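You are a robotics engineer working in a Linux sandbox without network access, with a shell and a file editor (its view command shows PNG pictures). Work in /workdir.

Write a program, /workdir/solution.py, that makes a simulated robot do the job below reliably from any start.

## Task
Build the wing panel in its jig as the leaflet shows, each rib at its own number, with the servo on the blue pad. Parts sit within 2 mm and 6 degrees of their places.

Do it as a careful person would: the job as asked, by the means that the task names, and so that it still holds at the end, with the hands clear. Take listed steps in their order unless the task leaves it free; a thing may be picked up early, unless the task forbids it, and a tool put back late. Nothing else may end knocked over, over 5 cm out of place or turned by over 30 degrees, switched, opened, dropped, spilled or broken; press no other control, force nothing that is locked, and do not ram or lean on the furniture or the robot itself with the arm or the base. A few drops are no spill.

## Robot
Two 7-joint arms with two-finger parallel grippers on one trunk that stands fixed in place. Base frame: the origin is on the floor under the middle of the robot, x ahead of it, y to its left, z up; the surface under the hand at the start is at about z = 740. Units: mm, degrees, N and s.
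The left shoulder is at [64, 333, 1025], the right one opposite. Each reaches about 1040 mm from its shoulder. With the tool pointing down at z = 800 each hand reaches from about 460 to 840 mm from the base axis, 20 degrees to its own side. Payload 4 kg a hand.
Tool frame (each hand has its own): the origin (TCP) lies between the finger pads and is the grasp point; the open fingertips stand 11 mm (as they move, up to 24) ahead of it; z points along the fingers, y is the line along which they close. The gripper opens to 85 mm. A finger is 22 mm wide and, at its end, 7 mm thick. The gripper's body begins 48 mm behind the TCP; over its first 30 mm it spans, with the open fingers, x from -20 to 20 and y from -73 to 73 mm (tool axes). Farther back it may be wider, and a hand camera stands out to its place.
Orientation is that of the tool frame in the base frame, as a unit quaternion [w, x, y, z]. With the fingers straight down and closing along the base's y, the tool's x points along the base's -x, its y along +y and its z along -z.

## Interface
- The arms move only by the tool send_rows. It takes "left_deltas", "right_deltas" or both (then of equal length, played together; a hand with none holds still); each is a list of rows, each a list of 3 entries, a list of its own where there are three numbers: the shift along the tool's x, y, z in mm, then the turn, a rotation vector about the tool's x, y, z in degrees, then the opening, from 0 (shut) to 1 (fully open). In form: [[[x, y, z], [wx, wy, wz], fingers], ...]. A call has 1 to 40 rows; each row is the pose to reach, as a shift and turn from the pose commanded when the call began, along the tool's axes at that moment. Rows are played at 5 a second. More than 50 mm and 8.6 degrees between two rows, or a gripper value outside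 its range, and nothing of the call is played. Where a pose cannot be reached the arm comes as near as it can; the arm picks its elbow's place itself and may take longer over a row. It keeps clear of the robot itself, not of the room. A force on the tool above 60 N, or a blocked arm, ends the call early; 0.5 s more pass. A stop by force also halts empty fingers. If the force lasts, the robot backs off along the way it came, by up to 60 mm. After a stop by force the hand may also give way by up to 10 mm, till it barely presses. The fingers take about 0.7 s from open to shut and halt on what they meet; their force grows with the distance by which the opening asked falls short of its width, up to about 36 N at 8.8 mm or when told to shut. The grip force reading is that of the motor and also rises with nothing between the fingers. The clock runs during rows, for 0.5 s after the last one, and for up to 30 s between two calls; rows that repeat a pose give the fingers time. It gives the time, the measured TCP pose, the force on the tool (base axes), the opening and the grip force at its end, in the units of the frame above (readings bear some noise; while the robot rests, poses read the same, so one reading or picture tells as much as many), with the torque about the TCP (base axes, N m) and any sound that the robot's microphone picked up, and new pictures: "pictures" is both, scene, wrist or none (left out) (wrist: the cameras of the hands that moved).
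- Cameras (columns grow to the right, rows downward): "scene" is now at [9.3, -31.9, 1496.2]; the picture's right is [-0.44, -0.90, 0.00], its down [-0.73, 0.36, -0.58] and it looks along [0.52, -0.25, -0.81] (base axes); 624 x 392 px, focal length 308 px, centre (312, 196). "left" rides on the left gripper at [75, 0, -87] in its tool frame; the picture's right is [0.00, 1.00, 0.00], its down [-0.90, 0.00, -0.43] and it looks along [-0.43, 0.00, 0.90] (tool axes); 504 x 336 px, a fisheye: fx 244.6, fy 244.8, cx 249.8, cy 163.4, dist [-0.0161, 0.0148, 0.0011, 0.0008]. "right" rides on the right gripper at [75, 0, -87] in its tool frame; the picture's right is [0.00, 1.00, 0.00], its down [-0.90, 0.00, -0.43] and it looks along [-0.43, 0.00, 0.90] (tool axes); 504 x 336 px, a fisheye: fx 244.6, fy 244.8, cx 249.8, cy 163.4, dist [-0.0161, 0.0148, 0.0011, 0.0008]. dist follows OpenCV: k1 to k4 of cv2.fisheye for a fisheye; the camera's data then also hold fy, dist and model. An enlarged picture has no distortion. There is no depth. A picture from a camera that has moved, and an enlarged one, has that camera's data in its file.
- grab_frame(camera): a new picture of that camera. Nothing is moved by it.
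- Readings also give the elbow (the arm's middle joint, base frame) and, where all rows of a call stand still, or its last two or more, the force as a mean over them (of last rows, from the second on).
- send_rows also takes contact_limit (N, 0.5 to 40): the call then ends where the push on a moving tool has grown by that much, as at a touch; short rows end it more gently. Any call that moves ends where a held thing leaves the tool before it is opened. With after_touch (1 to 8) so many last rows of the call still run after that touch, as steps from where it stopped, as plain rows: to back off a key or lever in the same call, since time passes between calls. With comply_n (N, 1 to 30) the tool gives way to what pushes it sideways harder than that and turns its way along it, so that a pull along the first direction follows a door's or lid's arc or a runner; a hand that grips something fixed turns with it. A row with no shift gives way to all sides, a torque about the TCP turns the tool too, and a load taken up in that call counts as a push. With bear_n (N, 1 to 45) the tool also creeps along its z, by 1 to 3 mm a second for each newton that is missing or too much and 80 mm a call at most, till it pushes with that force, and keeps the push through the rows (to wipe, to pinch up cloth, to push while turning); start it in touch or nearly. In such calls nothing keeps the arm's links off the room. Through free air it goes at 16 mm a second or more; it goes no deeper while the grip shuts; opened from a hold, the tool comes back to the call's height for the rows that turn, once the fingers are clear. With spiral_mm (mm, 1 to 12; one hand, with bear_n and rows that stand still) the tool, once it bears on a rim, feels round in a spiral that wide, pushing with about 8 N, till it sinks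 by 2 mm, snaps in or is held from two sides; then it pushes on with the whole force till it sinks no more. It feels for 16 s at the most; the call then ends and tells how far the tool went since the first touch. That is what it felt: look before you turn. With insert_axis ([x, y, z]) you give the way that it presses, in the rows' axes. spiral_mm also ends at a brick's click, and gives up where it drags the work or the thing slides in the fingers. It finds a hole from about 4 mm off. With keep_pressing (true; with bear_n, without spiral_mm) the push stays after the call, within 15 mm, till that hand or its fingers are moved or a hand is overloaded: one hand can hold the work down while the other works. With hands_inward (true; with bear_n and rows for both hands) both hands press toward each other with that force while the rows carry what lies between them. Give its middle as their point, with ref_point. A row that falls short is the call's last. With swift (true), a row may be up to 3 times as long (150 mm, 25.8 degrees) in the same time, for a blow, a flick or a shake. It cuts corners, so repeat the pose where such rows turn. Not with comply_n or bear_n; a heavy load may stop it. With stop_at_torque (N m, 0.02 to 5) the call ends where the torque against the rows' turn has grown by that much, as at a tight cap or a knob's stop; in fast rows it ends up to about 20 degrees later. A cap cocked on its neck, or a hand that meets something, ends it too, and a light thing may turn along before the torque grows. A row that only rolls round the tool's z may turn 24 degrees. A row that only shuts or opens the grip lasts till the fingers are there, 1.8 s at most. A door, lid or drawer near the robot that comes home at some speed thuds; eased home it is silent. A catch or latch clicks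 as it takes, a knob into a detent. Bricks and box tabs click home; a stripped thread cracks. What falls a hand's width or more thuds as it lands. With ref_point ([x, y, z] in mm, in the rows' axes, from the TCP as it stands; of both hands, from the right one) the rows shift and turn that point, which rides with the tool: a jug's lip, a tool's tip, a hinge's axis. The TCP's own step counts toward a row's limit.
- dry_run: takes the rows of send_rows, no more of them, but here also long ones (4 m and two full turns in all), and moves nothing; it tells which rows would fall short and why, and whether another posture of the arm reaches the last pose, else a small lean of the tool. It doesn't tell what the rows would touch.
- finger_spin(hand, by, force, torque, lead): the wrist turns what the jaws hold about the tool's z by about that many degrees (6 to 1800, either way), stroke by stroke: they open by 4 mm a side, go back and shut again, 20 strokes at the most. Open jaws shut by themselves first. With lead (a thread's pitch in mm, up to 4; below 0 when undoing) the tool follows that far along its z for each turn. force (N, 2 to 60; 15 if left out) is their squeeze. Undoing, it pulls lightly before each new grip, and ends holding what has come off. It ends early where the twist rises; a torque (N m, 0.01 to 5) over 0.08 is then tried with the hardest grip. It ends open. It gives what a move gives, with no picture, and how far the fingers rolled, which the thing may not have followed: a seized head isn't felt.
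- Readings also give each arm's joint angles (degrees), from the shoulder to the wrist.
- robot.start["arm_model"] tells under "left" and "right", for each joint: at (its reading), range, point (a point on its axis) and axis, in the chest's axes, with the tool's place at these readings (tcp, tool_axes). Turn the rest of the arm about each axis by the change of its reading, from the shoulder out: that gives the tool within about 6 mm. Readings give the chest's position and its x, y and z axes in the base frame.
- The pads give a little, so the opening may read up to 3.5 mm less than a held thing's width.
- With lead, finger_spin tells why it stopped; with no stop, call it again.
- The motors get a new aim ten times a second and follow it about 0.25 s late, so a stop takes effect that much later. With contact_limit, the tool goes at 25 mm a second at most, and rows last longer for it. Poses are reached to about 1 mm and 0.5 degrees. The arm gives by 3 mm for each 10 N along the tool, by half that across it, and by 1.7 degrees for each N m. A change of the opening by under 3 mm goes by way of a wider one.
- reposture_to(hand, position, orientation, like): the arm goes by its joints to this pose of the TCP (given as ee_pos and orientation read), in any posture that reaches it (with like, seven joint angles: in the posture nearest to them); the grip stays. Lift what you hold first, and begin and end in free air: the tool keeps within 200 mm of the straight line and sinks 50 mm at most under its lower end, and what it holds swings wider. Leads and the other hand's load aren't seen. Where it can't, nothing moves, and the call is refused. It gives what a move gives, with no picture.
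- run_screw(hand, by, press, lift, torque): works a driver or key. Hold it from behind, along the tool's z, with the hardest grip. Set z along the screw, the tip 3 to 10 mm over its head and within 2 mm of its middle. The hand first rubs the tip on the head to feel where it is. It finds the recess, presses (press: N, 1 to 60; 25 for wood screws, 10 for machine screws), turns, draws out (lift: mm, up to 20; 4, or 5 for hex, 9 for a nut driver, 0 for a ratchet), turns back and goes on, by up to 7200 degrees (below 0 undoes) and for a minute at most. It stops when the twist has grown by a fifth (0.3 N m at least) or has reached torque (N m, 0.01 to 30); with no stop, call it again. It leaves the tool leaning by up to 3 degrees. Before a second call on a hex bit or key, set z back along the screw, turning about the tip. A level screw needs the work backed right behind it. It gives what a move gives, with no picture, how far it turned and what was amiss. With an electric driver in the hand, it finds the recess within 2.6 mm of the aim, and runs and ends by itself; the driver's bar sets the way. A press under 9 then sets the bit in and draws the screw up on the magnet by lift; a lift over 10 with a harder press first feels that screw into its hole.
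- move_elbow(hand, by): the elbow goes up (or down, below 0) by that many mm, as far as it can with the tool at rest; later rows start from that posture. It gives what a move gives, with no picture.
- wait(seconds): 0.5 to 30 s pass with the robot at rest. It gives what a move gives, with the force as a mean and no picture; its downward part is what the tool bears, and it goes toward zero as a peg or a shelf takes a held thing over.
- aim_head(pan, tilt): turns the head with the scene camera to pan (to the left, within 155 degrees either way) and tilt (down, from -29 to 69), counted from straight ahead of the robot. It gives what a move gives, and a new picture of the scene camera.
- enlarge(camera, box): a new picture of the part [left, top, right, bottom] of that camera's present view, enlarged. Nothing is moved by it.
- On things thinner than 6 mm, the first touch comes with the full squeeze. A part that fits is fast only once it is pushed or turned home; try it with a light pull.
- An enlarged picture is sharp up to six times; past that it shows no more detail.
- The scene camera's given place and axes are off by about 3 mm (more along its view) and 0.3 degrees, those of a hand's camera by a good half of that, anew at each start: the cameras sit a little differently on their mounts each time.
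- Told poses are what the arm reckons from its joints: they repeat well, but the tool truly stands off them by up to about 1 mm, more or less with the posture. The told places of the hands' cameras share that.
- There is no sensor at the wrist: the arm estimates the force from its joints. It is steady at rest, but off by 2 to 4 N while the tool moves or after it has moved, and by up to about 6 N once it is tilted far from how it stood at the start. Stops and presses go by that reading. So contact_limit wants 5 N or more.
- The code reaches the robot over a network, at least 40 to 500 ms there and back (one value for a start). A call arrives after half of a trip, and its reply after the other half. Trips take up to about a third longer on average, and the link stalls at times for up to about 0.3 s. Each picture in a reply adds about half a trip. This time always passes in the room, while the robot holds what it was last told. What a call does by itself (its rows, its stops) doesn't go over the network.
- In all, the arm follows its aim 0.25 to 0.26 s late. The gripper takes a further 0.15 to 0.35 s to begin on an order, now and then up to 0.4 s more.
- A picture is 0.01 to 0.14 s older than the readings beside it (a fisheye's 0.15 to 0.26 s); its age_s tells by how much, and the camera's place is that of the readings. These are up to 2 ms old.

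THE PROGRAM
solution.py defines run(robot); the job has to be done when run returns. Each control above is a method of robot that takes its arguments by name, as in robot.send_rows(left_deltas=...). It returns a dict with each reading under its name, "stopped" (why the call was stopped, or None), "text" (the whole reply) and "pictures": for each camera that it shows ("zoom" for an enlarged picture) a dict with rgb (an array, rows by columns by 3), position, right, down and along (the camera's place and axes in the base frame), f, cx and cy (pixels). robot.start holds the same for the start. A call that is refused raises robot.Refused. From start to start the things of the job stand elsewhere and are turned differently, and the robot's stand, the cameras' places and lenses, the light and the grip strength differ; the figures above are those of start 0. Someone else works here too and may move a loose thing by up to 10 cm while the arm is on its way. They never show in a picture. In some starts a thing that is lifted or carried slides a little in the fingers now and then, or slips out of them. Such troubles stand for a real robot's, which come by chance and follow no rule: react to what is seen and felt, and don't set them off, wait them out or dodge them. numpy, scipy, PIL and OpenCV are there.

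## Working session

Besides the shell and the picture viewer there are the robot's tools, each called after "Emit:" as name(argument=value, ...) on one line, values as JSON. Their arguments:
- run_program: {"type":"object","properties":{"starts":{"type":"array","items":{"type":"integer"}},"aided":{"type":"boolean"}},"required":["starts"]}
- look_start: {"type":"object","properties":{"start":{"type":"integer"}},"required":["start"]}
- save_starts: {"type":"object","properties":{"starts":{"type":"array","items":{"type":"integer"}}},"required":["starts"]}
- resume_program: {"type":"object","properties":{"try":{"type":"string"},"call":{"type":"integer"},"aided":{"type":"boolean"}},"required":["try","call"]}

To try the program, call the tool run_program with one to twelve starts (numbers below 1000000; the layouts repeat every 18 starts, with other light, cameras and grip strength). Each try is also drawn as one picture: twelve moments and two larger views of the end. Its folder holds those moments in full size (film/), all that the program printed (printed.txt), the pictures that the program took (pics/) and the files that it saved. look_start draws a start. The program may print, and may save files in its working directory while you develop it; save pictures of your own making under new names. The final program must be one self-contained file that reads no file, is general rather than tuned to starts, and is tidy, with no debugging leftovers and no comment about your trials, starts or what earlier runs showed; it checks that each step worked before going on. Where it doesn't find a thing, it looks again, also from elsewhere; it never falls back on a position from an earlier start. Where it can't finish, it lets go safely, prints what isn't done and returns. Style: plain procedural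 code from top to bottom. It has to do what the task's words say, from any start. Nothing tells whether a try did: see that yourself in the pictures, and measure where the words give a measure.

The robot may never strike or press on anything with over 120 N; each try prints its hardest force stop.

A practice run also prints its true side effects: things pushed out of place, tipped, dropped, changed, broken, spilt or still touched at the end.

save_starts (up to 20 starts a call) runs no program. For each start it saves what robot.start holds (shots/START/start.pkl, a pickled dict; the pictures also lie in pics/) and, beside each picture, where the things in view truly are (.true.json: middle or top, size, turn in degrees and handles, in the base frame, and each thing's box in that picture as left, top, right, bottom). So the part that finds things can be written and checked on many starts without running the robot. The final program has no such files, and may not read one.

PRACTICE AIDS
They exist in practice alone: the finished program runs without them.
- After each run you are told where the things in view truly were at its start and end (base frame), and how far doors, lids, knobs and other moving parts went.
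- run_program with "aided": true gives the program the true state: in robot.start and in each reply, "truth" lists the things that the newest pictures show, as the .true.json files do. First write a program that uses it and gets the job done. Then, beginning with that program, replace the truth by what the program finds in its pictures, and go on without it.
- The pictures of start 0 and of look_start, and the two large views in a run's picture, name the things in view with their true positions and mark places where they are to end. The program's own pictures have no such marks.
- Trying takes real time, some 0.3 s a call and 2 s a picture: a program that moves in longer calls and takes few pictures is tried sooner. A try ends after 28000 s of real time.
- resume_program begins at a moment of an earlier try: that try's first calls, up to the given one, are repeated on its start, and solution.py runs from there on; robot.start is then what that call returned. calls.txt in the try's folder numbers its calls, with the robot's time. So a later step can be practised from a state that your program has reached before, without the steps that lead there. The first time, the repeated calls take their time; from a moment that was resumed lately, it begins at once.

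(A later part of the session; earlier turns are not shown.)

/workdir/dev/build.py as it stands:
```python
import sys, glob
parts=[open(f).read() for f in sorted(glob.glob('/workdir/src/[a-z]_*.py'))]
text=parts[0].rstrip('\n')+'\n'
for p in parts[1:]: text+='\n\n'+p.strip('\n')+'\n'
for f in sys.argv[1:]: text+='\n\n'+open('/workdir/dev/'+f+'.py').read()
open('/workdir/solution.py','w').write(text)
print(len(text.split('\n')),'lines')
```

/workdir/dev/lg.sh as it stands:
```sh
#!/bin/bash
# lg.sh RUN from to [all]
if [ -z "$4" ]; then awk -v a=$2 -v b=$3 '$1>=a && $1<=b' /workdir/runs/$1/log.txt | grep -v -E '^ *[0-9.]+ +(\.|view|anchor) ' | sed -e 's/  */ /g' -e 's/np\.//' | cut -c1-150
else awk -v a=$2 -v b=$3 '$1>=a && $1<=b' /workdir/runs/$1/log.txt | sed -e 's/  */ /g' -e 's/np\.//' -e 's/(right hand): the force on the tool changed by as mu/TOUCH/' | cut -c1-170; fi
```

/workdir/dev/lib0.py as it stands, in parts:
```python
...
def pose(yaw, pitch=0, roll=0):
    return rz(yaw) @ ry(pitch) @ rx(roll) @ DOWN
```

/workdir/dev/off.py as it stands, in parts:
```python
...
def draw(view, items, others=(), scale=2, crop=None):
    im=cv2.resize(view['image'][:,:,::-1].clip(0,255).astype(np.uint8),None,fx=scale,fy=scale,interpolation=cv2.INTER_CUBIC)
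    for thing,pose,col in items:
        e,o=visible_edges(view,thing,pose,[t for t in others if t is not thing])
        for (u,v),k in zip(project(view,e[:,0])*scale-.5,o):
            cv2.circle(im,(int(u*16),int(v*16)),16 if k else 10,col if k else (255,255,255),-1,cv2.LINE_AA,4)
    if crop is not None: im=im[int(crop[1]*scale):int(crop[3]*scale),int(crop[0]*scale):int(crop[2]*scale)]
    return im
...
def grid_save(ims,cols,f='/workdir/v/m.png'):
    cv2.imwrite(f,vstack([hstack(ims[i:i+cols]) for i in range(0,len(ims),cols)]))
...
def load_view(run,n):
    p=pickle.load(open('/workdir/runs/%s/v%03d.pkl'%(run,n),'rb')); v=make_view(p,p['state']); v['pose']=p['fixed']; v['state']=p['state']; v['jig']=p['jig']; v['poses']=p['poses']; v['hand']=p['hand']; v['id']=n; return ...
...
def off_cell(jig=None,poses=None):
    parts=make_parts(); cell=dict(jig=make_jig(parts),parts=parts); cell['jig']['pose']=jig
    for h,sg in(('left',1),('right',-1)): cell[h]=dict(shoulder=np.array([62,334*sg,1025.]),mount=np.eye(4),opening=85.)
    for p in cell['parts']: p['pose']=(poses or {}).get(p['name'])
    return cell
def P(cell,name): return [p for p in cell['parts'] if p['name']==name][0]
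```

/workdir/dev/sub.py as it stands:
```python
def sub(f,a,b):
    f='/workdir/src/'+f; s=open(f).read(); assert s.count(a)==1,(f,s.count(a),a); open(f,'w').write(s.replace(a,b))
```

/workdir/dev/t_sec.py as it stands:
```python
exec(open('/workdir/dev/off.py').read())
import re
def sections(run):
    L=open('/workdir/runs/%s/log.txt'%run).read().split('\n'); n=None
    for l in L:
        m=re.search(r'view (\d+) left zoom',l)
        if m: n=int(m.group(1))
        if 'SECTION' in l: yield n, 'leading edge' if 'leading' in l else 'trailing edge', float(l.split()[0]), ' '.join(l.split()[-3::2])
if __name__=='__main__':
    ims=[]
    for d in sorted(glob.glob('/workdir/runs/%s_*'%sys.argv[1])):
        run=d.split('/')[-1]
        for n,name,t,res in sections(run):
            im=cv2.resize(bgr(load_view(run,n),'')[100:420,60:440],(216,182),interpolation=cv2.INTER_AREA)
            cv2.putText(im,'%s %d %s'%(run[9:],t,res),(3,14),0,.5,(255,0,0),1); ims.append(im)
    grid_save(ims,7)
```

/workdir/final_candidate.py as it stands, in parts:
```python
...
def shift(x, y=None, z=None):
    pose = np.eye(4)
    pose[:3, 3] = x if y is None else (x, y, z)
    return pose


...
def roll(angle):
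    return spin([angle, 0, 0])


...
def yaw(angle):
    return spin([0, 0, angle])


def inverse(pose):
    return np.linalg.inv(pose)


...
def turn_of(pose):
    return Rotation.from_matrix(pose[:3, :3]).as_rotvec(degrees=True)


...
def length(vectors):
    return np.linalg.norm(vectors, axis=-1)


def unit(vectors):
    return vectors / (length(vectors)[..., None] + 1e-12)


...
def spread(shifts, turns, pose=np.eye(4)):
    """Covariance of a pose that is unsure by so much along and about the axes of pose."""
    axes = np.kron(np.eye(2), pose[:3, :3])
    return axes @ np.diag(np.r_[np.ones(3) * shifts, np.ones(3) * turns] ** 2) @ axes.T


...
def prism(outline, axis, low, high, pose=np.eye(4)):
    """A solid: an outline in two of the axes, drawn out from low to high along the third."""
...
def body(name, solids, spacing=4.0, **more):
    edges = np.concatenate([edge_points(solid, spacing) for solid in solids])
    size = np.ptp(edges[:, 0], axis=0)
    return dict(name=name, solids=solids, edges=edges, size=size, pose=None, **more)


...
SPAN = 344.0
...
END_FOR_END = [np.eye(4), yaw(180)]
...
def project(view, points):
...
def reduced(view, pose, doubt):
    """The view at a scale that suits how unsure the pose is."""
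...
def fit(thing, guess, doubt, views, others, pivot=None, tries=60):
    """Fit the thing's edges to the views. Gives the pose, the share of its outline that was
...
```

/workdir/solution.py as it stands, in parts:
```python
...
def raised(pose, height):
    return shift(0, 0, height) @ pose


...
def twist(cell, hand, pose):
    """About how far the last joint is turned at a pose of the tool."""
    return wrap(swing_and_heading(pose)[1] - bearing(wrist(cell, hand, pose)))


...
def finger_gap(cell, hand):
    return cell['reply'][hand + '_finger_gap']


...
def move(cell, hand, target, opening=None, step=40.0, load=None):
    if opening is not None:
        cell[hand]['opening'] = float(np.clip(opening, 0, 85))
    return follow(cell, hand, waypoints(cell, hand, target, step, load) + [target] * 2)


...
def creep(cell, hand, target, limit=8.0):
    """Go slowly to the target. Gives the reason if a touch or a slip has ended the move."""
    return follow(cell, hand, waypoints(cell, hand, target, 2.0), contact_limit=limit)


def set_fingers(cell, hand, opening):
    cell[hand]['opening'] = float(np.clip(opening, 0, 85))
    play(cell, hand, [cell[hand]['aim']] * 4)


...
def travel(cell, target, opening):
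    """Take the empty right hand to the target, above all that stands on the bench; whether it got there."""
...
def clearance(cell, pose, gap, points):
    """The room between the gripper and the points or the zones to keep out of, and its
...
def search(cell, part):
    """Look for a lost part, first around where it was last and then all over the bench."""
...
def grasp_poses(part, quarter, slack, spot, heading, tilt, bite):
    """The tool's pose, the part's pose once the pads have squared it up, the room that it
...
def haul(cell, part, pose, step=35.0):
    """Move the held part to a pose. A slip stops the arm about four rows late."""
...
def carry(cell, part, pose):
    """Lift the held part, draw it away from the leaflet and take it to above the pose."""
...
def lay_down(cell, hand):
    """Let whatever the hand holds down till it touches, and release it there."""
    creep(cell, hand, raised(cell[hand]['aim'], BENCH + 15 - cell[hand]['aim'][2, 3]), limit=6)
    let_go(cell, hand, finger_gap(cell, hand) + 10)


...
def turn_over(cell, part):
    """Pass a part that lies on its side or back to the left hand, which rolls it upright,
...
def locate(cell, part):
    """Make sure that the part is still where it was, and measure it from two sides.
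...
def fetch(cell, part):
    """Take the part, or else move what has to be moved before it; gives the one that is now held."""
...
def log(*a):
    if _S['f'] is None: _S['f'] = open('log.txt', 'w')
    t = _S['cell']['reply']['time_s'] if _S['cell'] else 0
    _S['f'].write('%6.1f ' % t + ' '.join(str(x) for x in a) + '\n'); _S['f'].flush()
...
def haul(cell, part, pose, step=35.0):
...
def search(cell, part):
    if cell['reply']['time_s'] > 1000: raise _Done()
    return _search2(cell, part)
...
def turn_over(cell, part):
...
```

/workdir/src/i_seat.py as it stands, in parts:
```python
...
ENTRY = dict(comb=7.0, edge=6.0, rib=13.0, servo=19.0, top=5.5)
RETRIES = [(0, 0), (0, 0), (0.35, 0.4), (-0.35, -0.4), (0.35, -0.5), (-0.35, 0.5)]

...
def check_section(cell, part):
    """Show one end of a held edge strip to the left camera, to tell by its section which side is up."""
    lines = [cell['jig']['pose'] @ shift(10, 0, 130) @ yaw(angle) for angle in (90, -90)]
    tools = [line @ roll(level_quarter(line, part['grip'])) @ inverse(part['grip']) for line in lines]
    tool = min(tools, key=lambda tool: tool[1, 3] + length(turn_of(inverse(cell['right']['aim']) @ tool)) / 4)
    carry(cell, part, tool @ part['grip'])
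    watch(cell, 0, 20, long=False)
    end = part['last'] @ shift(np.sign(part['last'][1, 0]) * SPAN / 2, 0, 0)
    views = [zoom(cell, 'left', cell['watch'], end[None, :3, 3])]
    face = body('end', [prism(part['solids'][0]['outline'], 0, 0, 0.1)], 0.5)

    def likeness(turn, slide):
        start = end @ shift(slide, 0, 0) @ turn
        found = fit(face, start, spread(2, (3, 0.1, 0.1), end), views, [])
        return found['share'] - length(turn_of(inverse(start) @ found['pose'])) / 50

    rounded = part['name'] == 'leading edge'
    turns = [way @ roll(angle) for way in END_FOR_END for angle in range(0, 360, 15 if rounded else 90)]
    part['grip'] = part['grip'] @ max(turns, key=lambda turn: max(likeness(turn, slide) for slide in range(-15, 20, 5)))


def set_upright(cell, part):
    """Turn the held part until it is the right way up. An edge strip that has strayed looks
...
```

View /workdir/v/m.png

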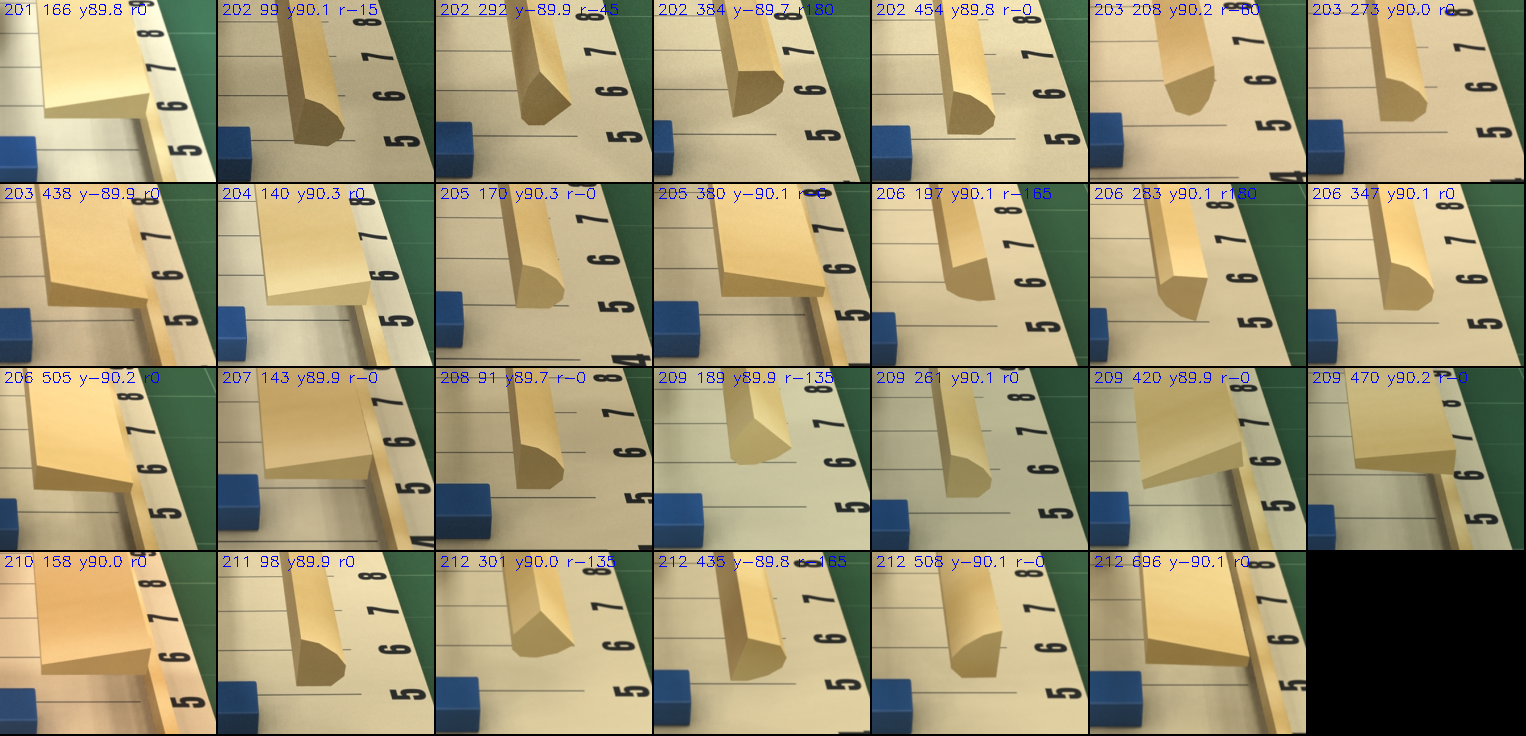

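```bash
cd /workdir && dev/lg.sh 028_start205 225 256 all | tail -14; dev/lg.sh 028_start205 355 372 all; dev/lg.sh 028_start206 197 212 all; cat > dev/t_sec3.py <<'EOF'
exec(open('/workdir/dev/t_sec.py').read().rsplit("if __name__",1)[0])
def section_fit(part,pose,v,depths,fine):
    end=pose@shift(SPAN/2,0,0); flat=part['size'][1]>12
    face=body('face',[prism(part['solids'][0]['outline'],0,0,0.1)],0.5)
    sight=unit(end[:3,3]-v['pose'][:3,3]); res=[]
    if fine: reduced(v,end,spread(1,1)*0.1); v[4]=dict(image=cv2.resize(v['image'],None,fx=.5,fy=.5,interpolation=cv2.INTER_AREA),focal=v['focal']/2,centre=v['centre']/2)
    for (side,flip),a,sl,d in product(zip((1,-1),END_FOR_END),range(0,360,180 if flat else 15),range(-15,20,5),depths):
        start=shift(d*sight)@end@shift(sl,0,0)@flip@roll(a)
        f=fit(face,start,spread(2,(3,.1,.1),end),[v],[])
        res.append((f['share']-length(turn_of(inverse(start)@f['pose']))/50,side,a,f,face,sl,d,turn_of(inverse(start)@f['pose'])[0]))
    res.sort(key=lambda r:-r[0]); return res
if __name__=='__main__':
  ims=[]
  for depths,fine in (((0,),0),((-12,0,12),0),((-12,0,12),1)):
    print(depths,fine)
    for s in range(201,213):
      for n,name,t,_ in sections('028_start%d'%s):
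        if not name.startswith('trail'): continue
        v=load_view('028_start%d'%s,n); cell=off_cell(v['jig']); part=P(cell,name)
        res=section_fit(part,v['jig']@shift(10,0,130)@yaw(90),v,depths,fine); b=res[0]
        second=next(r for r in res if r[2]!=b[2])
        print(' ',s,int(t),'best %.2f %d %d sl %d d %d r %.1f| %.2f %d %d r %.1f'%(*b[:3],*b[5:],*second[:3],second[7]))
        if s==209:
          for b in (b,second):
            c=np.clip(project(v,b[3]['pose'][:3,3]),125,379)
            ims.append(cv2.resize(draw(v,[(dict(b[4],edges=b[4]['edges'][::2]),b[3]['pose'],(0,0,255))],scale=1,crop=(c[0]-125,c[1]-80,c[0]+125,c[1]+80)),(375,240)))
  grid_save(ims,4)
EOF
python3 dev/t_sec3.py
```

```text
 229.3 grasp trailing edge ('cost 6.9 open 30.6 w 18.0', True, array([-57. , 0. , -2.1]), 'h-12 s0')
 232.6 . r 4 [ 77.7 -428.9 94.7] h-105 s40 res [ 0.2 -0.4 0.2 0.2 0.2 -0.2] F [-0.5, -0.5, -0.9] gap 85.2 
 237.3 . r 19 [ 2.5 -488.8 94.7] h-12 s0 res [-0.6 -0.3 0. -0.2 -0. -0.3] F [1.1, 0.5, -0.8] gap 30.8 
 239.1 . r 4 [ 2.5 -488.7 41.4] h-12 s0 res [-0.1 0.5 0.5 -0.2 -0. -0.3] F [1.0, -1.6, -0.1] gap 30.8 
 239.1 view 43 right 
 241.6 . r 4 [ 2.4 -488.8 20.4] h-12 s0 res [ 0.1 0. -0.1 -0.2 -0. 0.2] F [0.7, -0.2, 0.7] gap 30.8 
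 245.3 . r 14 [ 2.4 -488.8 -7.6] h-12 s0 res [-0.2 0.3 3.6 -0.1 -0. 0.2] F [-0.5, -0.2, 6.0] gap 30.8 
 247.6 . r 4 [ 2.2 -488.5 -4. ] h-12 s0 res [ 0.9 -0.7 1.9 0.1 -0.2 -0.1] F [0.5, 0.6, 6.4] gap 16.4 
 249.2 . r 3 [ 3.1 -489.2 0.9] h-12 s0 res [ 0.1 -0.1 -2.7 0. 0. -0. ] F [1.2, 0.0, 3.1] gap 16.0 
 251.1 . r 4 [ 3.2 -489.3 -1.8] h-12 s0 res [-0. -1.5 2.7 -0.3 0.1 -0.3] F [0.2, -0.1, 0.9] gap 0.0 row 2 (right hand): the held thing left the tool; the comma
 253.5 . r 4 [ 3.2 -490.8 0.9] h-12 s0 res [ 0.1 -0. -0.4 0.1 -0. 0. ] F [1.3, -0.6, -1.0] gap 30.8 
 255.6 . r 6 [ 3.1 -490.6 45.7] h-12 s0 res [ 0.1 -0.3 -0.3 -0. 0. -0. ] F [1.9, -1.3, -1.5] gap 30.8 
 255.6 SETBACK in take the fingers missed it
 255.6 INSPECT
 356.9 . r 4 [ 52.6 -495.7 21.6] h-12 s8 res [ 0.6 -0.5 -0.1 -0.2 0.1 0. ] F [0.1, -1.7, -0.8] gap 30.4 
 360.7 . r 14 [ 55.9 -496.4 -6.2] h-12 s8 res [ 0.1 -0.4 3.5 -0.2 0.1 0. ] F [-0.7, 1.0, 2.0] gap 30.8 
 362.9 . r 4 [ 56. -496.8 -2.7] h-12 s8 res [ 0.9 0.9 0.7 0.2 -0.3 0. ] F [-0.1, 0.4, 4.8] gap 18.0 
 364.4 . r 3 [ 56.2 -496.5 0.6] h-12 s8 res [-0.3 0.2 -2.3 0.2 -0.1 0. ] F [1.9, -0.3, 1.9] gap 18.0 
 366.7 . r 4 [ 56. -496.3 -1.7] h-12 s8 res [-0.5 -0.2 -0. 0. -0. -0.1] F [0.9, -0.2, 0.5] gap 18.0 
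 369.1 . r 7 [ 55.8 -496.4 56.8] h-12 s8 res [-0.1 -0.1 -1.6 -0. 0. 0. ] F [1.2, -0.7, -1.1] gap 18.0 
 370.7 . r 3 [ 29.8 -496.4 56.8] h-12 s8 res [-0.1 -0.1 -0.9 -0. 0. 0. ] F [2.9, -2.0, 0.2] gap 18.0 
 197.9 . l 19 [ 30. 232.8 95.3] h-90 s65 res [ 0.8 0.8 -0.9 0.1 -0.1 0.2] F [2.5, -1.7, -0.9] gap 85.3 
 197.9 view 28 left 
 197.9 view 29 left zoom
 197.9 SECTION leading edge [ 9.5 -0.7 130. ] y90.1 p-0.0 r-165
 197.9 TURN leading edge
 206.1 . l 19 [-203.1 808.8 313. ] h-90 s50 res [ 0. 0.1 0.6 -0.1 0.1 0.3] F [2.2, -1.3, -1.1] gap 85.3 
 207.3 . r 3 [ 10. -0. 152.5] h90 s0 res [-0.6 -0.5 0. -0. -0.1 0.2] F [-0.2, 0.2, -0.9] gap 8.8 
 211.8 . r 22 [ 27.1 170.2 160.8] h-53 s27 res [ -5.3 -35.1 -1.6 -1.1 -6.5 32.7] F [1.1, -0.2, -0.4] gap 8.8 h right hand out of reach, approached as far as the arm can: 
 211.8 SETBACK in haul it did not get through
(0,) 0
  201 166 best 0.92 1 0 sl -5 d 0 r -0.0| 0.73 -1 180 r -8.9
  203 438 best 0.86 -1 0 sl -5 d 0 r 2.1| 0.64 1 180 r -11.1
  204 140 best 0.77 1 0 sl -5 d 0 r 0.3| 0.56 -1 180 r -9.1
  205 380 best 0.87 -1 0 sl 0 d 0 r 0.1| 0.67 -1 180 r -0.3
  206 505 best 0.87 -1 0 sl -5 d 0 r 1.6| 0.65 1 180 r -10.7
  207 143 best 0.82 1 0 sl -5 d 0 r -0.5| 0.64 -1 180 r -8.5
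  209 420 best 0.52 1 0 sl 0 d 0 r 14.3| 0.45 1 180 r -0.2
  209 470 best 0.75 -1 180 sl -5 d 0 r -5.6| 0.74 1 0 r -3.7
  210 158 best 0.86 1 0 sl -5 d 0 r 0.1| 0.68 -1 180 r -9.0
  212 696 best 0.90 -1 0 sl -5 d 0 r 1.9| 0.68 1 180 r -10.9
(-12, 0, 12) 0
  201 166 best 0.92 1 0 sl -5 d 0 r -0.0| 0.73 -1 180 r -8.9
  203 438 best 0.86 -1 0 sl -5 d 0 r 2.1| 0.64 1 180 r -11.1
  204 140 best 0.78 1 0 sl 10 d 12 r 0.2| 0.58 1 180 r -0.4
  205 380 best 0.87 -1 0 sl 0 d 0 r 0.1| 0.66 1 180 r -9.1
  206 505 best 0.87 -1 0 sl -5 d 0 r 1.6| 0.65 1 180 r -10.7
  207 143 best 0.82 1 0 sl -5 d 0 r -0.5| 0.65 -1 180 r -8.4
  209 420 best 0.52 1 0 sl 0 d 0 r 14.3| 0.47 1 180 r -0.1
  209 470 best 0.76 1 0 sl 0 d 0 r -3.6| 0.75 -1 180 r -5.2
  210 158 best 0.86 1 0 sl -5 d 0 r 0.1| 0.68 -1 180 r -9.0
  212 696 best 0.90 -1 0 sl -5 d 0 r 1.9| 0.68 1 180 r -10.8
(-12, 0, 12) 1
  201 166 best 0.90 1 0 sl -5 d 0 r 0.0| 0.69 -1 180 r -9.3
  203 438 best 0.81 -1 0 sl 0 d 0 r 2.3| 0.60 1 180 r -11.6
  204 140 best 0.78 1 0 sl 10 d 12 r 0.3| 0.55 -1 180 r -9.6
  205 380 best 0.84 -1 0 sl 0 d 0 r 0.1| 0.65 1 180 r -9.4
  206 505 best 0.83 -1 0 sl -5 d 0 r 1.8| 0.64 1 180 r -11.1
  207 143 best 0.80 1 0 sl 10 d 12 r -0.5| 0.60 -1 180 r -8.8
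  209 420 best 0.51 -1 0 sl 15 d -12 r 0.1| 0.50 1 180 r 0.1
  209 470 best 0.75 -1 180 sl -5 d 0 r -5.6| 0.74 1 0 r -3.8
  210 158 best 0.83 1 0 sl 0 d 0 r 0.1| 0.64 -1 180 r -9.4
  212 696 best 0.85 -1 0 sl 10 d 12 r 2.0| 0.64 1 180 r -11.3
```

View /workdir/v/m.png

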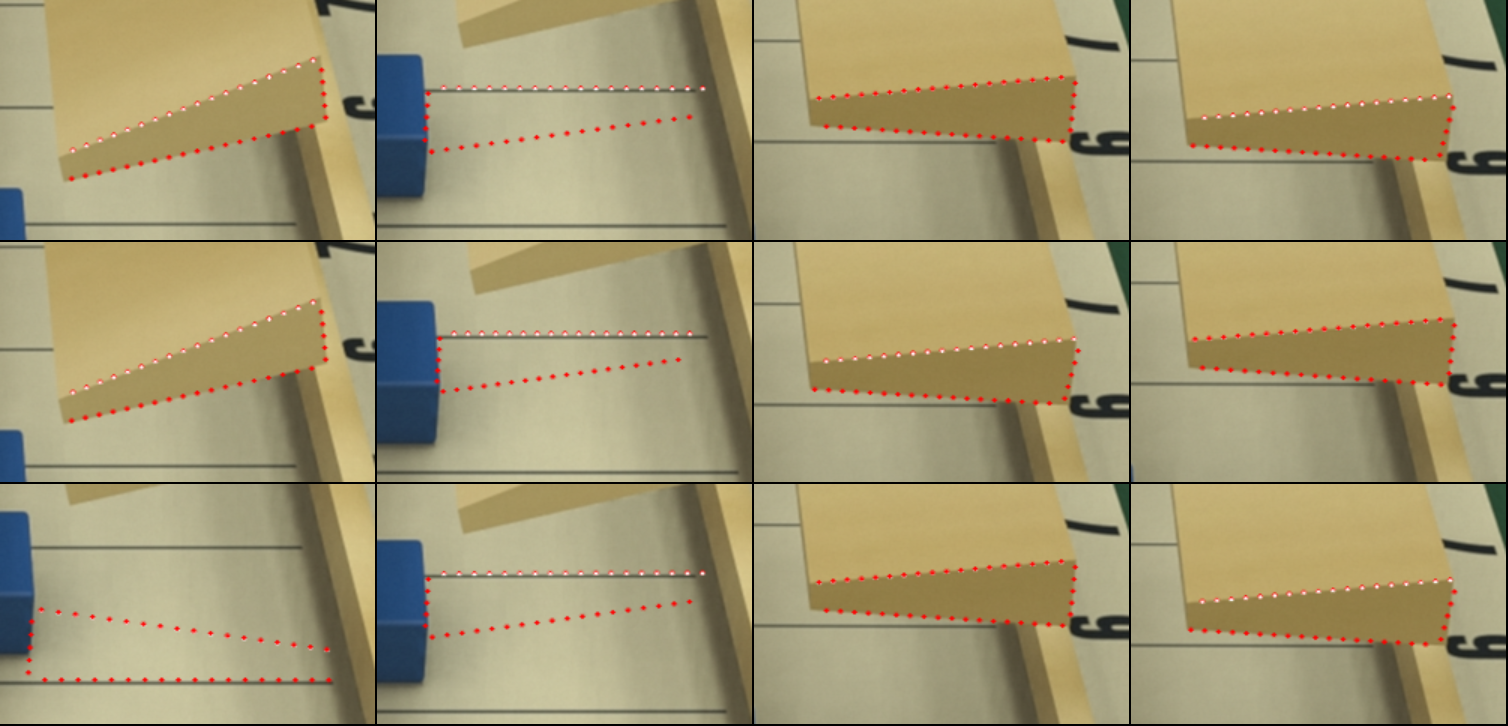

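```bash
cd /workdir && python3 - <<'EOF'
exec(open('dev/sub.py').read())
sub('i_seat.py',"""    rounded = part['name'] == 'leading edge'
    turns = [way @ roll(angle) for way in END_FOR_END for angle in range(0, 360, 15 if rounded else 90)]
""","""    turns = [way @ roll(angle) for way in END_FOR_END for angle in ROLLS[part['name']]]
""")
sub('i_seat.py',"""RETRIES = [""","""# How an edge strip may sit in the fingers: the round one anyhow, the tapered one flat, on edge or on its slope.
ROLLS = {'leading edge': range(0, 360, 15), 'trailing edge': (0, 90, 177, 270)}
RETRIES = [""")
open('dev/flat.py','w').write('''# ---- development: ways of closing on the trailing edge where it lies flat
import os
_start = int(os.getcwd().split('start')[-1].split('/')[0] or 0)
def build(cell):
    part = cell['parts'][3]
    if part['pose'] is None: search(cell, part)
    locate(cell, part); home = part['pose']
    if (_start // 18) % 2:
        for _ in range(3):
            try:
                fetch(cell, part); break
            except Setback:
                search(cell, part)
        set_upright(cell, part); part['grip'] = part['grip'] @ roll(180); turn_over(cell, part)
        carry(cell, part, home); haul(cell, part, raised(home, 14), step=15); lay_down(cell, 'right')
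        part.update(grip=None, pose=home)
    combos = list(product((0, 8), (-1.2, 0, 0.6), (0, 1))) * 2
    np.random.default_rng(_start).shuffle(combos)
    heading = min((0, 180), key=lambda h: abs(twist(cell, 'right', grasp_poses(part, 0, 0, 0, h, 0, 11)['tool'])))
    for tilt, press, soft in combos:
        tool = grasp_poses(part, 0, 0, 0, heading, tilt, 11)['tool']
        tool = raised(tool, max(0, -clearance(cell, tool, 18, np.zeros((0, 3)))[1]))
        if length(cell['right']['aim'][:3, 3] - tool[:3, 3]) > 40: travel(cell, raised(tool, 30), 30)
        move(cell, 'right', raised(tool, 12), opening=30)
        stopped = creep(cell, 'right', raised(tool, -6), limit=6)
        if press: move(cell, 'right', raised(cell['right']['aim'], press))
        if soft:
            set_fingers(cell, 'right', 15.5); move(cell, 'right', raised(cell['right']['aim'], 3))
        set_fingers(cell, 'right', 0); g1 = finger_gap(cell, 'right')
        base = cell['right']['aim']; move(cell, 'right', raised(base, 8)); g2 = finger_gap(cell, 'right')
        move(cell, 'right', raised(base, 0 if g2 > 5 else 8)); set_fingers(cell, 'right', 30)
        log('TRIAL', (_start // 18) % 2, tilt, press, soft, bool(stopped), g1, g2)
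''')
EOF
python3 dev/build.py tail flat && python3 -m py_compile solution.py
```

```text
2008 lines
```

Emit:
run_program(starts=[223,241,259,277])

```text
start 223: the program ran to its end; ended at 437 s after 262 calls; force stops 0; side effects: none; picture: runs/029_start223/film.png
truly, at the start (base frame, mm): leading edge strip middle [590.0, -562.0, 765.0], turned -180.0 degrees; dark comb spar middle [590.0, -593.0, 767.0], turned 180.0 degrees; red comb spar middle [590.0, -622.0, 765.0], turned 180.0 degrees; trailing edge strip middle [630.0, -830.0, 742.0], turned -12.0 degrees; carbon spar middle [590.0, -694.0, 763.0], turned 180.0 degrees; spruce stringer middle [590.0, -723.0, 763.0], turned 180.0 degrees; spruce stringer middle [590.0, -752.0, 763.0], turned 180.0 degrees; wing rib middle [672.0, -25.0, 767.0], turned -90.0 degrees; wing rib middle [672.0, 55.0, 767.0], turned -90.0 degrees; wing rib middle [672.0, -65.0, 767.0], turned -90.0 degrees; wing rib middle [672.0, 15.0, 767.0], turned -90.0 degrees; wing rib middle [488.0, 35.0, 767.0], turned -90.0 degrees; wing rib middle [488.0, -45.0, 767.0], turned -90.0 degrees; wing rib middle [488.0, 75.0, 767.0], turned -90.0 degrees; wing rib middle [488.0, -85.0, 767.0], turned -90.0 degrees; wing rib middle [488.0, -5.0, 767.0], turned -90.0 degrees
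truly, at the end (base frame, mm): leading edge strip middle [590.0, -562.0, 765.0], turned -180.0 degrees; dark comb spar middle [590.0, -593.0, 767.0], turned -180.0 degrees; red comb spar middle [590.0, -622.0, 765.0], turned -180.0 degrees; trailing edge strip middle [630.0, -830.0, 742.0], turned -12.0 degrees; carbon spar middle [590.0, -694.0, 763.0], turned -180.0 degrees; spruce stringer middle [590.0, -723.0, 763.0], turned -180.0 degrees; spruce stringer middle [590.0, -752.0, 763.0], turned -180.0 degrees; wing rib middle [672.0, -25.0, 767.0], turned -90.0 degrees; wing rib middle [672.0, 55.0, 767.0], turned -90.0 degrees; wing rib middle [672.0, -65.0, 767.0], turned -90.0 degrees; wing rib middle [672.0, 15.0, 767.0], turned -90.0 degrees; wing rib middle [488.0, 35.0, 767.0], turned -90.0 degrees; wing rib middle [488.0, -45.0, 767.0], turned -90.0 degrees; wing rib middle [488.0, 75.0, 767.0], turned -90.0 degrees; wing rib middle [488.0, -85.0, 767.0], turned -90.0 degrees; wing rib middle [488.0, -5.0, 767.0], turned -90.0 degrees
Not done, out of place: dark comb, red comb, leading edge, trailing edge, rib 1, rib 2, rib 3, rib 4, rib 5, rib 6, rib 7, rib 8, rib 9, servo, carbon spar, front stringer, rear stringer

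start 241: the program ran to its end; ended at 614 s after 318 calls; force stops 0; side effects: none; picture: runs/029_start241/film.png
truly, at the start (base frame, mm): leading edge strip middle [590.0, -562.0, 765.0], turned -180.0 degrees; dark comb spar middle [590.0, -593.0, 767.0], turned -180.0 degrees; red comb spar middle [590.0, -622.0, 765.0], turned -180.0 degrees; trailing edge strip middle [630.0, -830.0, 742.0], turned -12.0 degrees; carbon spar middle [590.0, -694.0, 763.0], turned -180.0 degrees; spruce stringer middle [590.0, -723.0, 763.0], turned -180.0 degrees; spruce stringer middle [590.0, -752.0, 763.0], turned -180.0 degrees; wing rib middle [672.0, -25.0, 767.0], turned -90.0 degrees; wing rib middle [672.0, 55.0, 767.0], turned -90.0 degrees; wing rib middle [672.0, -65.0, 767.0], turned -90.0 degrees; wing rib middle [672.0, 15.0, 767.0], turned -90.0 degrees; wing rib middle [488.0, 35.0, 767.0], turned -90.0 degrees; wing rib middle [488.0, -45.0, 767.0], turned -90.0 degrees; wing rib middle [488.0, 75.0, 767.0], turned -90.0 degrees; wing rib middle [488.0, -85.0, 767.0], turned -90.0 degrees; wing rib middle [488.0, -5.0, 767.0], turned -90.0 degrees
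truly, at the end (base frame, mm): leading edge strip middle [590.0, -562.0, 765.0], turned -180.0 degrees; dark comb spar middle [590.0, -593.0, 767.0], turned -180.0 degrees; red comb spar middle [590.0, -622.0, 765.0], turned -180.0 degrees; trailing edge strip middle [627.0, -839.0, 741.0], turned 169.0 degrees; carbon spar middle [590.0, -694.0, 763.0], turned -180.0 degrees; spruce stringer middle [590.0, -723.0, 763.0], turned -180.0 degrees; spruce stringer middle [590.0, -752.0, 763.0], turned -180.0 degrees; wing rib middle [672.0, -25.0, 767.0], turned -90.0 degrees; wing rib middle [672.0, 55.0, 767.0], turned -90.0 degrees; wing rib middle [672.0, -65.0, 767.0], turned -90.0 degrees; wing rib middle [672.0, 15.0, 767.0], turned -90.0 degrees; wing rib middle [488.0, 35.0, 767.0], turned -90.0 degrees; wing rib middle [488.0, -45.0, 767.0], turned -90.0 degrees; wing rib middle [488.0, 75.0, 767.0], turned -90.0 degrees; wing rib middle [488.0, -85.0, 767.0], turned -90.0 degrees; wing rib middle [488.0, -5.0, 767.0], turned -90.0 degrees
Not done, out of place: dark comb, red comb, leading edge, trailing edge, rib 1, rib 2, rib 3, rib 4, rib 5, rib 6, rib 7, rib 8, rib 9, servo, carbon spar, front stringer, rear stringer

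start 259: the program ran to its end; ended at 499 s after 241 calls; force stops 0; side effects: none; picture: runs/029_start259/film.png
truly, at the start (base frame, mm): leading edge strip middle [590.0, -562.0, 765.0], turned -180.0 degrees; dark comb spar middle [590.0, -593.0, 767.0], turned -180.0 degrees; red comb spar middle [590.0, -622.0, 765.0], turned -180.0 degrees; trailing edge strip middle [630.0, -830.0, 742.0], turned -12.0 degrees; carbon spar middle [590.0, -694.0, 763.0], turned -180.0 degrees; spruce stringer middle [590.0, -723.0, 763.0], turned -180.0 degrees; spruce stringer middle [590.0, -752.0, 763.0], turned -180.0 degrees; wing rib middle [672.0, -25.0, 767.0], turned -90.0 degrees; wing rib middle [672.0, 55.0, 767.0], turned -90.0 degrees; wing rib middle [672.0, -65.0, 767.0], turned -90.0 degrees; wing rib middle [672.0, 15.0, 767.0], turned -90.0 degrees; wing rib middle [488.0, 35.0, 767.0], turned -90.0 degrees; wing rib middle [488.0, -45.0, 767.0], turned -90.0 degrees; wing rib middle [488.0, 75.0, 767.0], turned -90.0 degrees; wing rib middle [488.0, -85.0, 767.0], turned -90.0 degrees; wing rib middle [488.0, -5.0, 767.0], turned -90.0 degrees
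truly, at the end (base frame, mm): leading edge strip middle [590.0, -562.0, 765.0], turned -180.0 degrees; dark comb spar middle [590.0, -593.0, 767.0], turned -180.0 degrees; red comb spar middle [590.0, -622.0, 765.0], turned -180.0 degrees; trailing edge strip middle [628.0, -838.0, 742.0], turned -12.0 degrees; carbon spar middle [590.0, -694.0, 763.0], turned -180.0 degrees; spruce stringer middle [590.0, -723.0, 763.0], turned -180.0 degrees; spruce stringer middle [590.0, -752.0, 763.0], turned -180.0 degrees; wing rib middle [672.0, -25.0, 767.0], turned -90.0 degrees; wing rib middle [672.0, 55.0, 767.0], turned -90.0 degrees; wing rib middle [672.0, -65.0, 767.0], turned -90.0 degrees; wing rib middle [672.0, 15.0, 767.0], turned -90.0 degrees; wing rib middle [488.0, 35.0, 767.0], turned -90.0 degrees; wing rib middle [488.0, -45.0, 767.0], turned -90.0 degrees; wing rib middle [488.0, 75.0, 767.0], turned -90.0 degrees; wing rib middle [488.0, -85.0, 767.0], turned -90.0 degrees; wing rib middle [488.0, -5.0, 767.0], turned -90.0 degrees
Not done, out of place: dark comb, red comb, leading edge, trailing edge, rib 1, rib 2, rib 3, rib 4, rib 5, rib 6, rib 7, rib 8, rib 9, servo, carbon spar, front stringer, rear stringer

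start 277: the program ran to its end; ended at 577 s after 289 calls; force stops 0; side effects: none; picture: runs/029_start277/film.png
truly, at the start (base frame, mm): leading edge strip middle [590.0, -562.0, 765.0], turned -180.0 degrees; dark comb spar middle [590.0, -593.0, 767.0], turned 180.0 degrees; red comb spar middle [590.0, -622.0, 765.0], turned 180.0 degrees; trailing edge strip middle [630.0, -830.0, 742.0], turned -12.0 degrees; carbon spar middle [590.0, -694.0, 763.0], turned 180.0 degrees; spruce stringer middle [590.0, -723.0, 763.0], turned 180.0 degrees; spruce stringer middle [590.0, -752.0, 763.0], turned 180.0 degrees; wing rib middle [672.0, -25.0, 767.0], turned -90.0 degrees; wing rib middle [672.0, 55.0, 767.0], turned -90.0 degrees; wing rib middle [672.0, -65.0, 767.0], turned -90.0 degrees; wing rib middle [672.0, 15.0, 767.0], turned -90.0 degrees; wing rib middle [488.0, 35.0, 767.0], turned -90.0 degrees; wing rib middle [488.0, -45.0, 767.0], turned -90.0 degrees; wing rib middle [488.0, 75.0, 767.0], turned -90.0 degrees; wing rib middle [488.0, -85.0, 767.0], turned -90.0 degrees; wing rib middle [488.0, -5.0, 767.0], turned -90.0 degrees
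truly, at the end (base frame, mm): leading edge strip middle [590.0, -562.0, 765.0], turned -180.0 degrees; dark comb spar middle [590.0, -593.0, 767.0], turned -180.0 degrees; red comb spar middle [590.0, -622.0, 765.0], turned -180.0 degrees; trailing edge strip middle [627.0, -840.0, 741.0], turned 168.0 degrees; carbon spar middle [590.0, -694.0, 763.0], turned -180.0 degrees; spruce stringer middle [590.0, -723.0, 763.0], turned -180.0 degrees; spruce stringer middle [590.0, -752.0, 763.0], turned -180.0 degrees; wing rib middle [672.0, -25.0, 767.0], turned -90.0 degrees; wing rib middle [672.0, 55.0, 767.0], turned -90.0 degrees; wing rib middle [672.0, -65.0, 767.0], turned -90.0 degrees; wing rib middle [672.0, 15.0, 767.0], turned -90.0 degrees; wing rib middle [488.0, 35.0, 767.0], turned -90.0 degrees; wing rib middle [488.0, -45.0, 767.0], turned -90.0 degrees; wing rib middle [488.0, 75.0, 767.0], turned -90.0 degrees; wing rib middle [488.0, -85.0, 767.0], turned -90.0 degrees; wing rib middle [488.0, -5.0, 767.0], turned -90.0 degrees
Not done, out of place: dark comb, red comb, leading edge, trailing edge, rib 1, rib 2, rib 3, rib 4, rib 5, rib 6, rib 7, rib 8, rib 9, servo, carbon spar, front stringer, rear stringer
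```

```bash
cd /workdir && python3 - <<'EOF'
from collections import defaultdict
R=defaultdict(list)
for s in (223,241,259,277):
    seq=''
    for l in open(f'runs/029_start{s}/log.txt'):
        if 'TRIAL' in l:
            _,_,up,tilt,press,soft,st,g1,g2=l.split(); ok=float(g2)>14
            R[(up,int(tilt),float(press),soft)].append(ok); seq+='+' if ok else '-'
    print(s,seq)
for k in sorted(R): print(k,''.join('+' if x else '-' for x in R[k]))
EOF
grep -h "force on the tool passed" runs/029*/log.txt | wc -l
```

```text
223 ------------------------
241 ------------------------
259 ------------------------
277 ------------------------
('0', 0, -1.2, '0') ----
('0', 0, -1.2, '1') ----
('0', 0, 0.0, '0') ----
('0', 0, 0.0, '1') ----
('0', 0, 0.6, '0') ----
('0', 0, 0.6, '1') ----
('0', 8, -1.2, '0') ----
('0', 8, -1.2, '1') ----
('0', 8, 0.0, '0') ----
('0', 8, 0.0, '1') ----
('0', 8, 0.6, '0') ----
('0', 8, 0.6, '1') ----
('1', 0, -1.2, '0') ----
('1', 0, -1.2, '1') ----
('1', 0, 0.0, '0') ----
('1', 0, 0.0, '1') ----
('1', 0, 0.6, '0') ----
('1', 0, 0.6, '1') ----
('1', 8, -1.2, '0') ----
('1', 8, -1.2, '1') ----
('1', 8, 0.0, '0') ----
('1', 8, 0.0, '1') ----
('1', 8, 0.6, '0') ----
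('1', 8, 0.6, '1') ----
0
```

```bash
cd /workdir && grep -h TRIAL runs/029_start223/log.txt | head -4; grep -B12 -m2 TRIAL runs/029_start223/log.txt | sed -e 's/  */ /g' | cut -c1-160;  grep -B9 -m1 TRIAL runs/029_start259/log.txt | sed -e 's/  */ /g' | cut -c1-160; grep -h -E "confirm trailing|SEARCHED" runs/029*/log.txt
```

```text
 149.4 TRIAL 0 0 -1.2 1 True 0.0 0.0
 163.1 TRIAL 0 8 0.6 1 True 0.0 0.0
 176.9 TRIAL 0 0 0.6 1 True 0.0 0.0
 187.1 TRIAL 0 8 -1.2 0 True 0.0 0.0
 133.0 confirm trailing edge True 0.88/1.00 364 [ 60.3 -500.1 -24.5] y-11.7 p0.0 r180 
 134.7 . r 4 [ 79.3 -428.9 94.7] h-105 s40 res [ 0. 0.1 0.3 -0.2 0. 0.1] F [-1.6, -1.6, -1.3] gap 84.8 
 136.5 . r 22 [ 66.5 -478. 237.9] h-66 s121 res [ 10.1 46. -132.3 -103.1 -84.9 18.2] F [-0.7, -1.6, -0.5] gap 30.4 h right hand out of reach, approached as far 
 137.5 . r 22 [ 64.8 -482.1 237.2] h-62 s132 res [ 11.1 50.7 -131.6 -114. -90. 22.6] F [-1.1, -2.1, 0.2] gap 30.4 h right hand out of reach, approached as far a
 138.9 . r 22 [ 71.9 -448.3 145.5] h-88 s52 res [ 1.6 17.1 -39.3 -34. -35.7 3.4] F [-0.9, -1.3, 0.9] gap 30.4 h right hand out of reach, approached as far as th
 140.0 . r 3 [ 73.5 -431.2 105. ] h-101 s36 res [ 0.1 -0.1 0.6 -0.1 -0.2 0.1] F [-1.3, -0.8, 0.2] gap 30.4 
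 141.8 . r 4 [ 73.5 -431.2 105.1] h-101 s36 res [ 0.1 -0.1 0.4 -0.1 -0.1 0.1] F [-1.4, -1.0, -0.4] gap 15.2 
 142.9 . r 3 [ 73.5 -431.2 108.3] h-101 s36 res [ 0. 0.2 -0.1 -0.1 -0.1 0.1] F [-1.4, -2.0, -0.1] gap 15.2 
 144.7 . r 4 [ 73.5 -431.2 108.2] h-101 s36 res [ 0. 0.1 -0.1 -0. -0.1 0.1] F [-1.2, -2.0, -0.1] gap 0.0 
 146.0 . r 3 [ 73.6 -431.1 116.2] h-101 s36 res [-0.8 -0.3 0. 0. -0. 0.1] F [-1.3, -1.1, -1.1] gap 0.0 
 147.3 . r 3 [ 73.6 -431.1 116.2] h-101 s36 res [-0.3 0.5 -0.3 0. -0. 0.1] F [-2.1, -1.5, -0.5] gap 0.0 
 149.4 . r 4 [ 73.5 -431. 116.1] h-101 s36 res [-0.2 0.3 -0.1 0. -0. 0.1] F [-2.1, -1.4, -0.6] gap 30.0 
 149.4 TRIAL 0 0 -1.2 1 True 0.0 0.0
 150.1 . r 22 [ 66.8 -479.1 247. ] h-40 s122 res [ 6.7 48.2 -131. -96.9 -97.8 5.3] F [-2.0, -1.4, -0.8] gap 30.0 h right hand out of reach, approached as far as
 151.0 . r 22 [ 66.8 -479. 234.6] h-40 s122 res [ 5.2 48.2 -118.3 -96.6 -97.5 5.4] F [-1.3, -1.4, -1.2] gap 30.0 h right hand out of reach, approached as far as
 152.2 . r 22 [ 69.7 -448.9 156.3] h-78 s59 res [ 0.5 18.1 -38.8 -27.8 -44.5 -4. ] F [-1.3, -1.3, -1.3] gap 30.0 h right hand out of reach, approached as far as
 153.6 . r 3 [ 70.2 -430.8 118.1] h-100 s36 res [-0.5 0.7 -0.4 -0.1 -0.2 0.1] F [-1.4, -1.9, -1.2] gap 30.0 
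 155.3 . r 4 [ 70. -430.6 117.9] h-100 s36 res [-0.5 0.5 -0.4 -0.1 -0.2 0.1] F [-1.7, -1.5, -1.3] gap 15.8 
 156.7 . r 3 [ 69.9 -430.4 120.8] h-100 s36 res [-0.1 0.4 -1. -0. 0. -0. ] F [-1.5, -1.7, -1.3] gap 15.8 
 158.4 . r 4 [ 69.9 -430.3 120.5] h-100 s36 res [-0.5 0.3 0.3 0.1 0.3 0.1] F [-1.3, -1.1, -0.5] gap 0.0 
 159.7 . r 3 [ 69.7 -430.2 128.6] h-100 s36 res [-0.6 0.8 -0.1 -0.1 0.1 0.1] F [-1.0, -0.7, -1.2] gap 0.0 
 161.0 . r 3 [ 69.7 -430.2 128.6] h-100 s36 res [-0.6 0.8 0. -0.1 0.1 0.1] F [-1.0, -0.8, -1.4] gap 0.0 
 163.1 . r 4 [ 69.5 -430. 128.6] h-100 s36 res [-0.4 0.6 0. -0.1 0. 0.1] F [-1.2, -0.9, -1.4] gap 30.0 
 163.1 TRIAL 0 8 0.6 1 True 0.0 0.0
 158.9 . r 3 [ 58.9 -493.5 13.9] h-10 s21 res [ 0. -0.3 -0.2 0.1 0.1 0. ] F [-0.6, -2.1, 0.8] gap 30.4 
 161.4 . r 9 [ 58.9 -493.5 -4.1] h-10 s21 res [-0.1 0.1 7.2 0.1 0.1 0. ] F [-2.2, -1.5, 3.1] gap 30.4 row 8 (right hand): the force on the tool changed by as mu
 162.8 . r 3 [ 58.8 -493.4 1.9] h-10 s21 res [ 0.2 -0.1 1.2 -0. 0. -0. ] F [-1.9, -0.8, 3.8] gap 30.4 
 164.8 . r 4 [ 58.9 -493.4 2.3] h-10 s21 res [ 0. -0.3 -0.5 -0. 0. -0. ] F [-0.8, -0.2, 0.9] gap 15.2 
 166.2 . r 3 [ 58.9 -493.5 5.1] h-10 s21 res [ 0. 0. -0.7 -0. 0. -0. ] F [-1.3, -0.1, -0.6] gap 15.2 
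 168.2 . r 4 [ 58.9 -493.5 4.9] h-10 s21 res [ 0. 0. -0.5 -0. 0. -0. ] F [-0.9, -0.2, -0.4] gap 0.0 
 169.6 . r 3 [ 58.9 -493.5 12.8] h-10 s21 res [ 0. 0. -0.3 -0. -0.1 0. ] F [-0.6, -0.7, 3.1] gap 0.0 
 171.1 . r 3 [ 58.9 -493.5 12.8] h-10 s21 res [ 0. 0. -0.4 -0. 0. -0. ] F [-0.5, -0.9, 2.3] gap 0.0 
 173.3 . r 4 [ 58.9 -493.5 12.6] h-10 s21 res [ 0. 0. -0.2 -0. 0. -0. ] F [0.1, -1.0, 2.3] gap 30.0 
 173.3 TRIAL 0 8 -1.2 1 True 0.0 0.0
  56.9   confirm trailing edge False 0.07/0.02 350 None 
  99.9 SEARCHED trailing edge True [  60.2 -500.5  -26. ] y-11.7 p-0.1 r172
 133.0   confirm trailing edge True 0.88/1.00 364 [  60.3 -500.1  -24.5] y-11.7 p0.0 r180 
  58.0   confirm trailing edge False 0.14/0.05 346 None 
 100.3 SEARCHED trailing edge True [  59.4 -499.8  -24.4] y-11.7 p-0.1 r-16
 132.4   confirm trailing edge True 0.84/1.00 368 [  59.4 -499.8  -23.2] y-11.7 p-0.1 r-17 
 186.4 SEARCHED trailing edge True [  61.  -496.8  -23.3] y-12.3 p-0.0 r-20
  65.5   confirm trailing edge False 0.08/0.02 350 None 
 114.8 SEARCHED trailing edge True [  61.  -500.2  -24.5] y-11.7 p-0.1 r-19
 149.2   confirm trailing edge True 0.90/1.00 368 [  60.8 -500.   -24. ] y-11.7 p-0.1 r-19 
  62.2   confirm trailing edge False 0.08/0.02 350 None 
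 110.4 SEARCHED trailing edge True [  59.4 -500.7  -24.3] y-11.6 p-0.1 r-15
 143.6   confirm trailing edge True 0.82/1.00 368 [  59.3 -500.3  -22.8] y-11.7 p-0.1 r-18 
```

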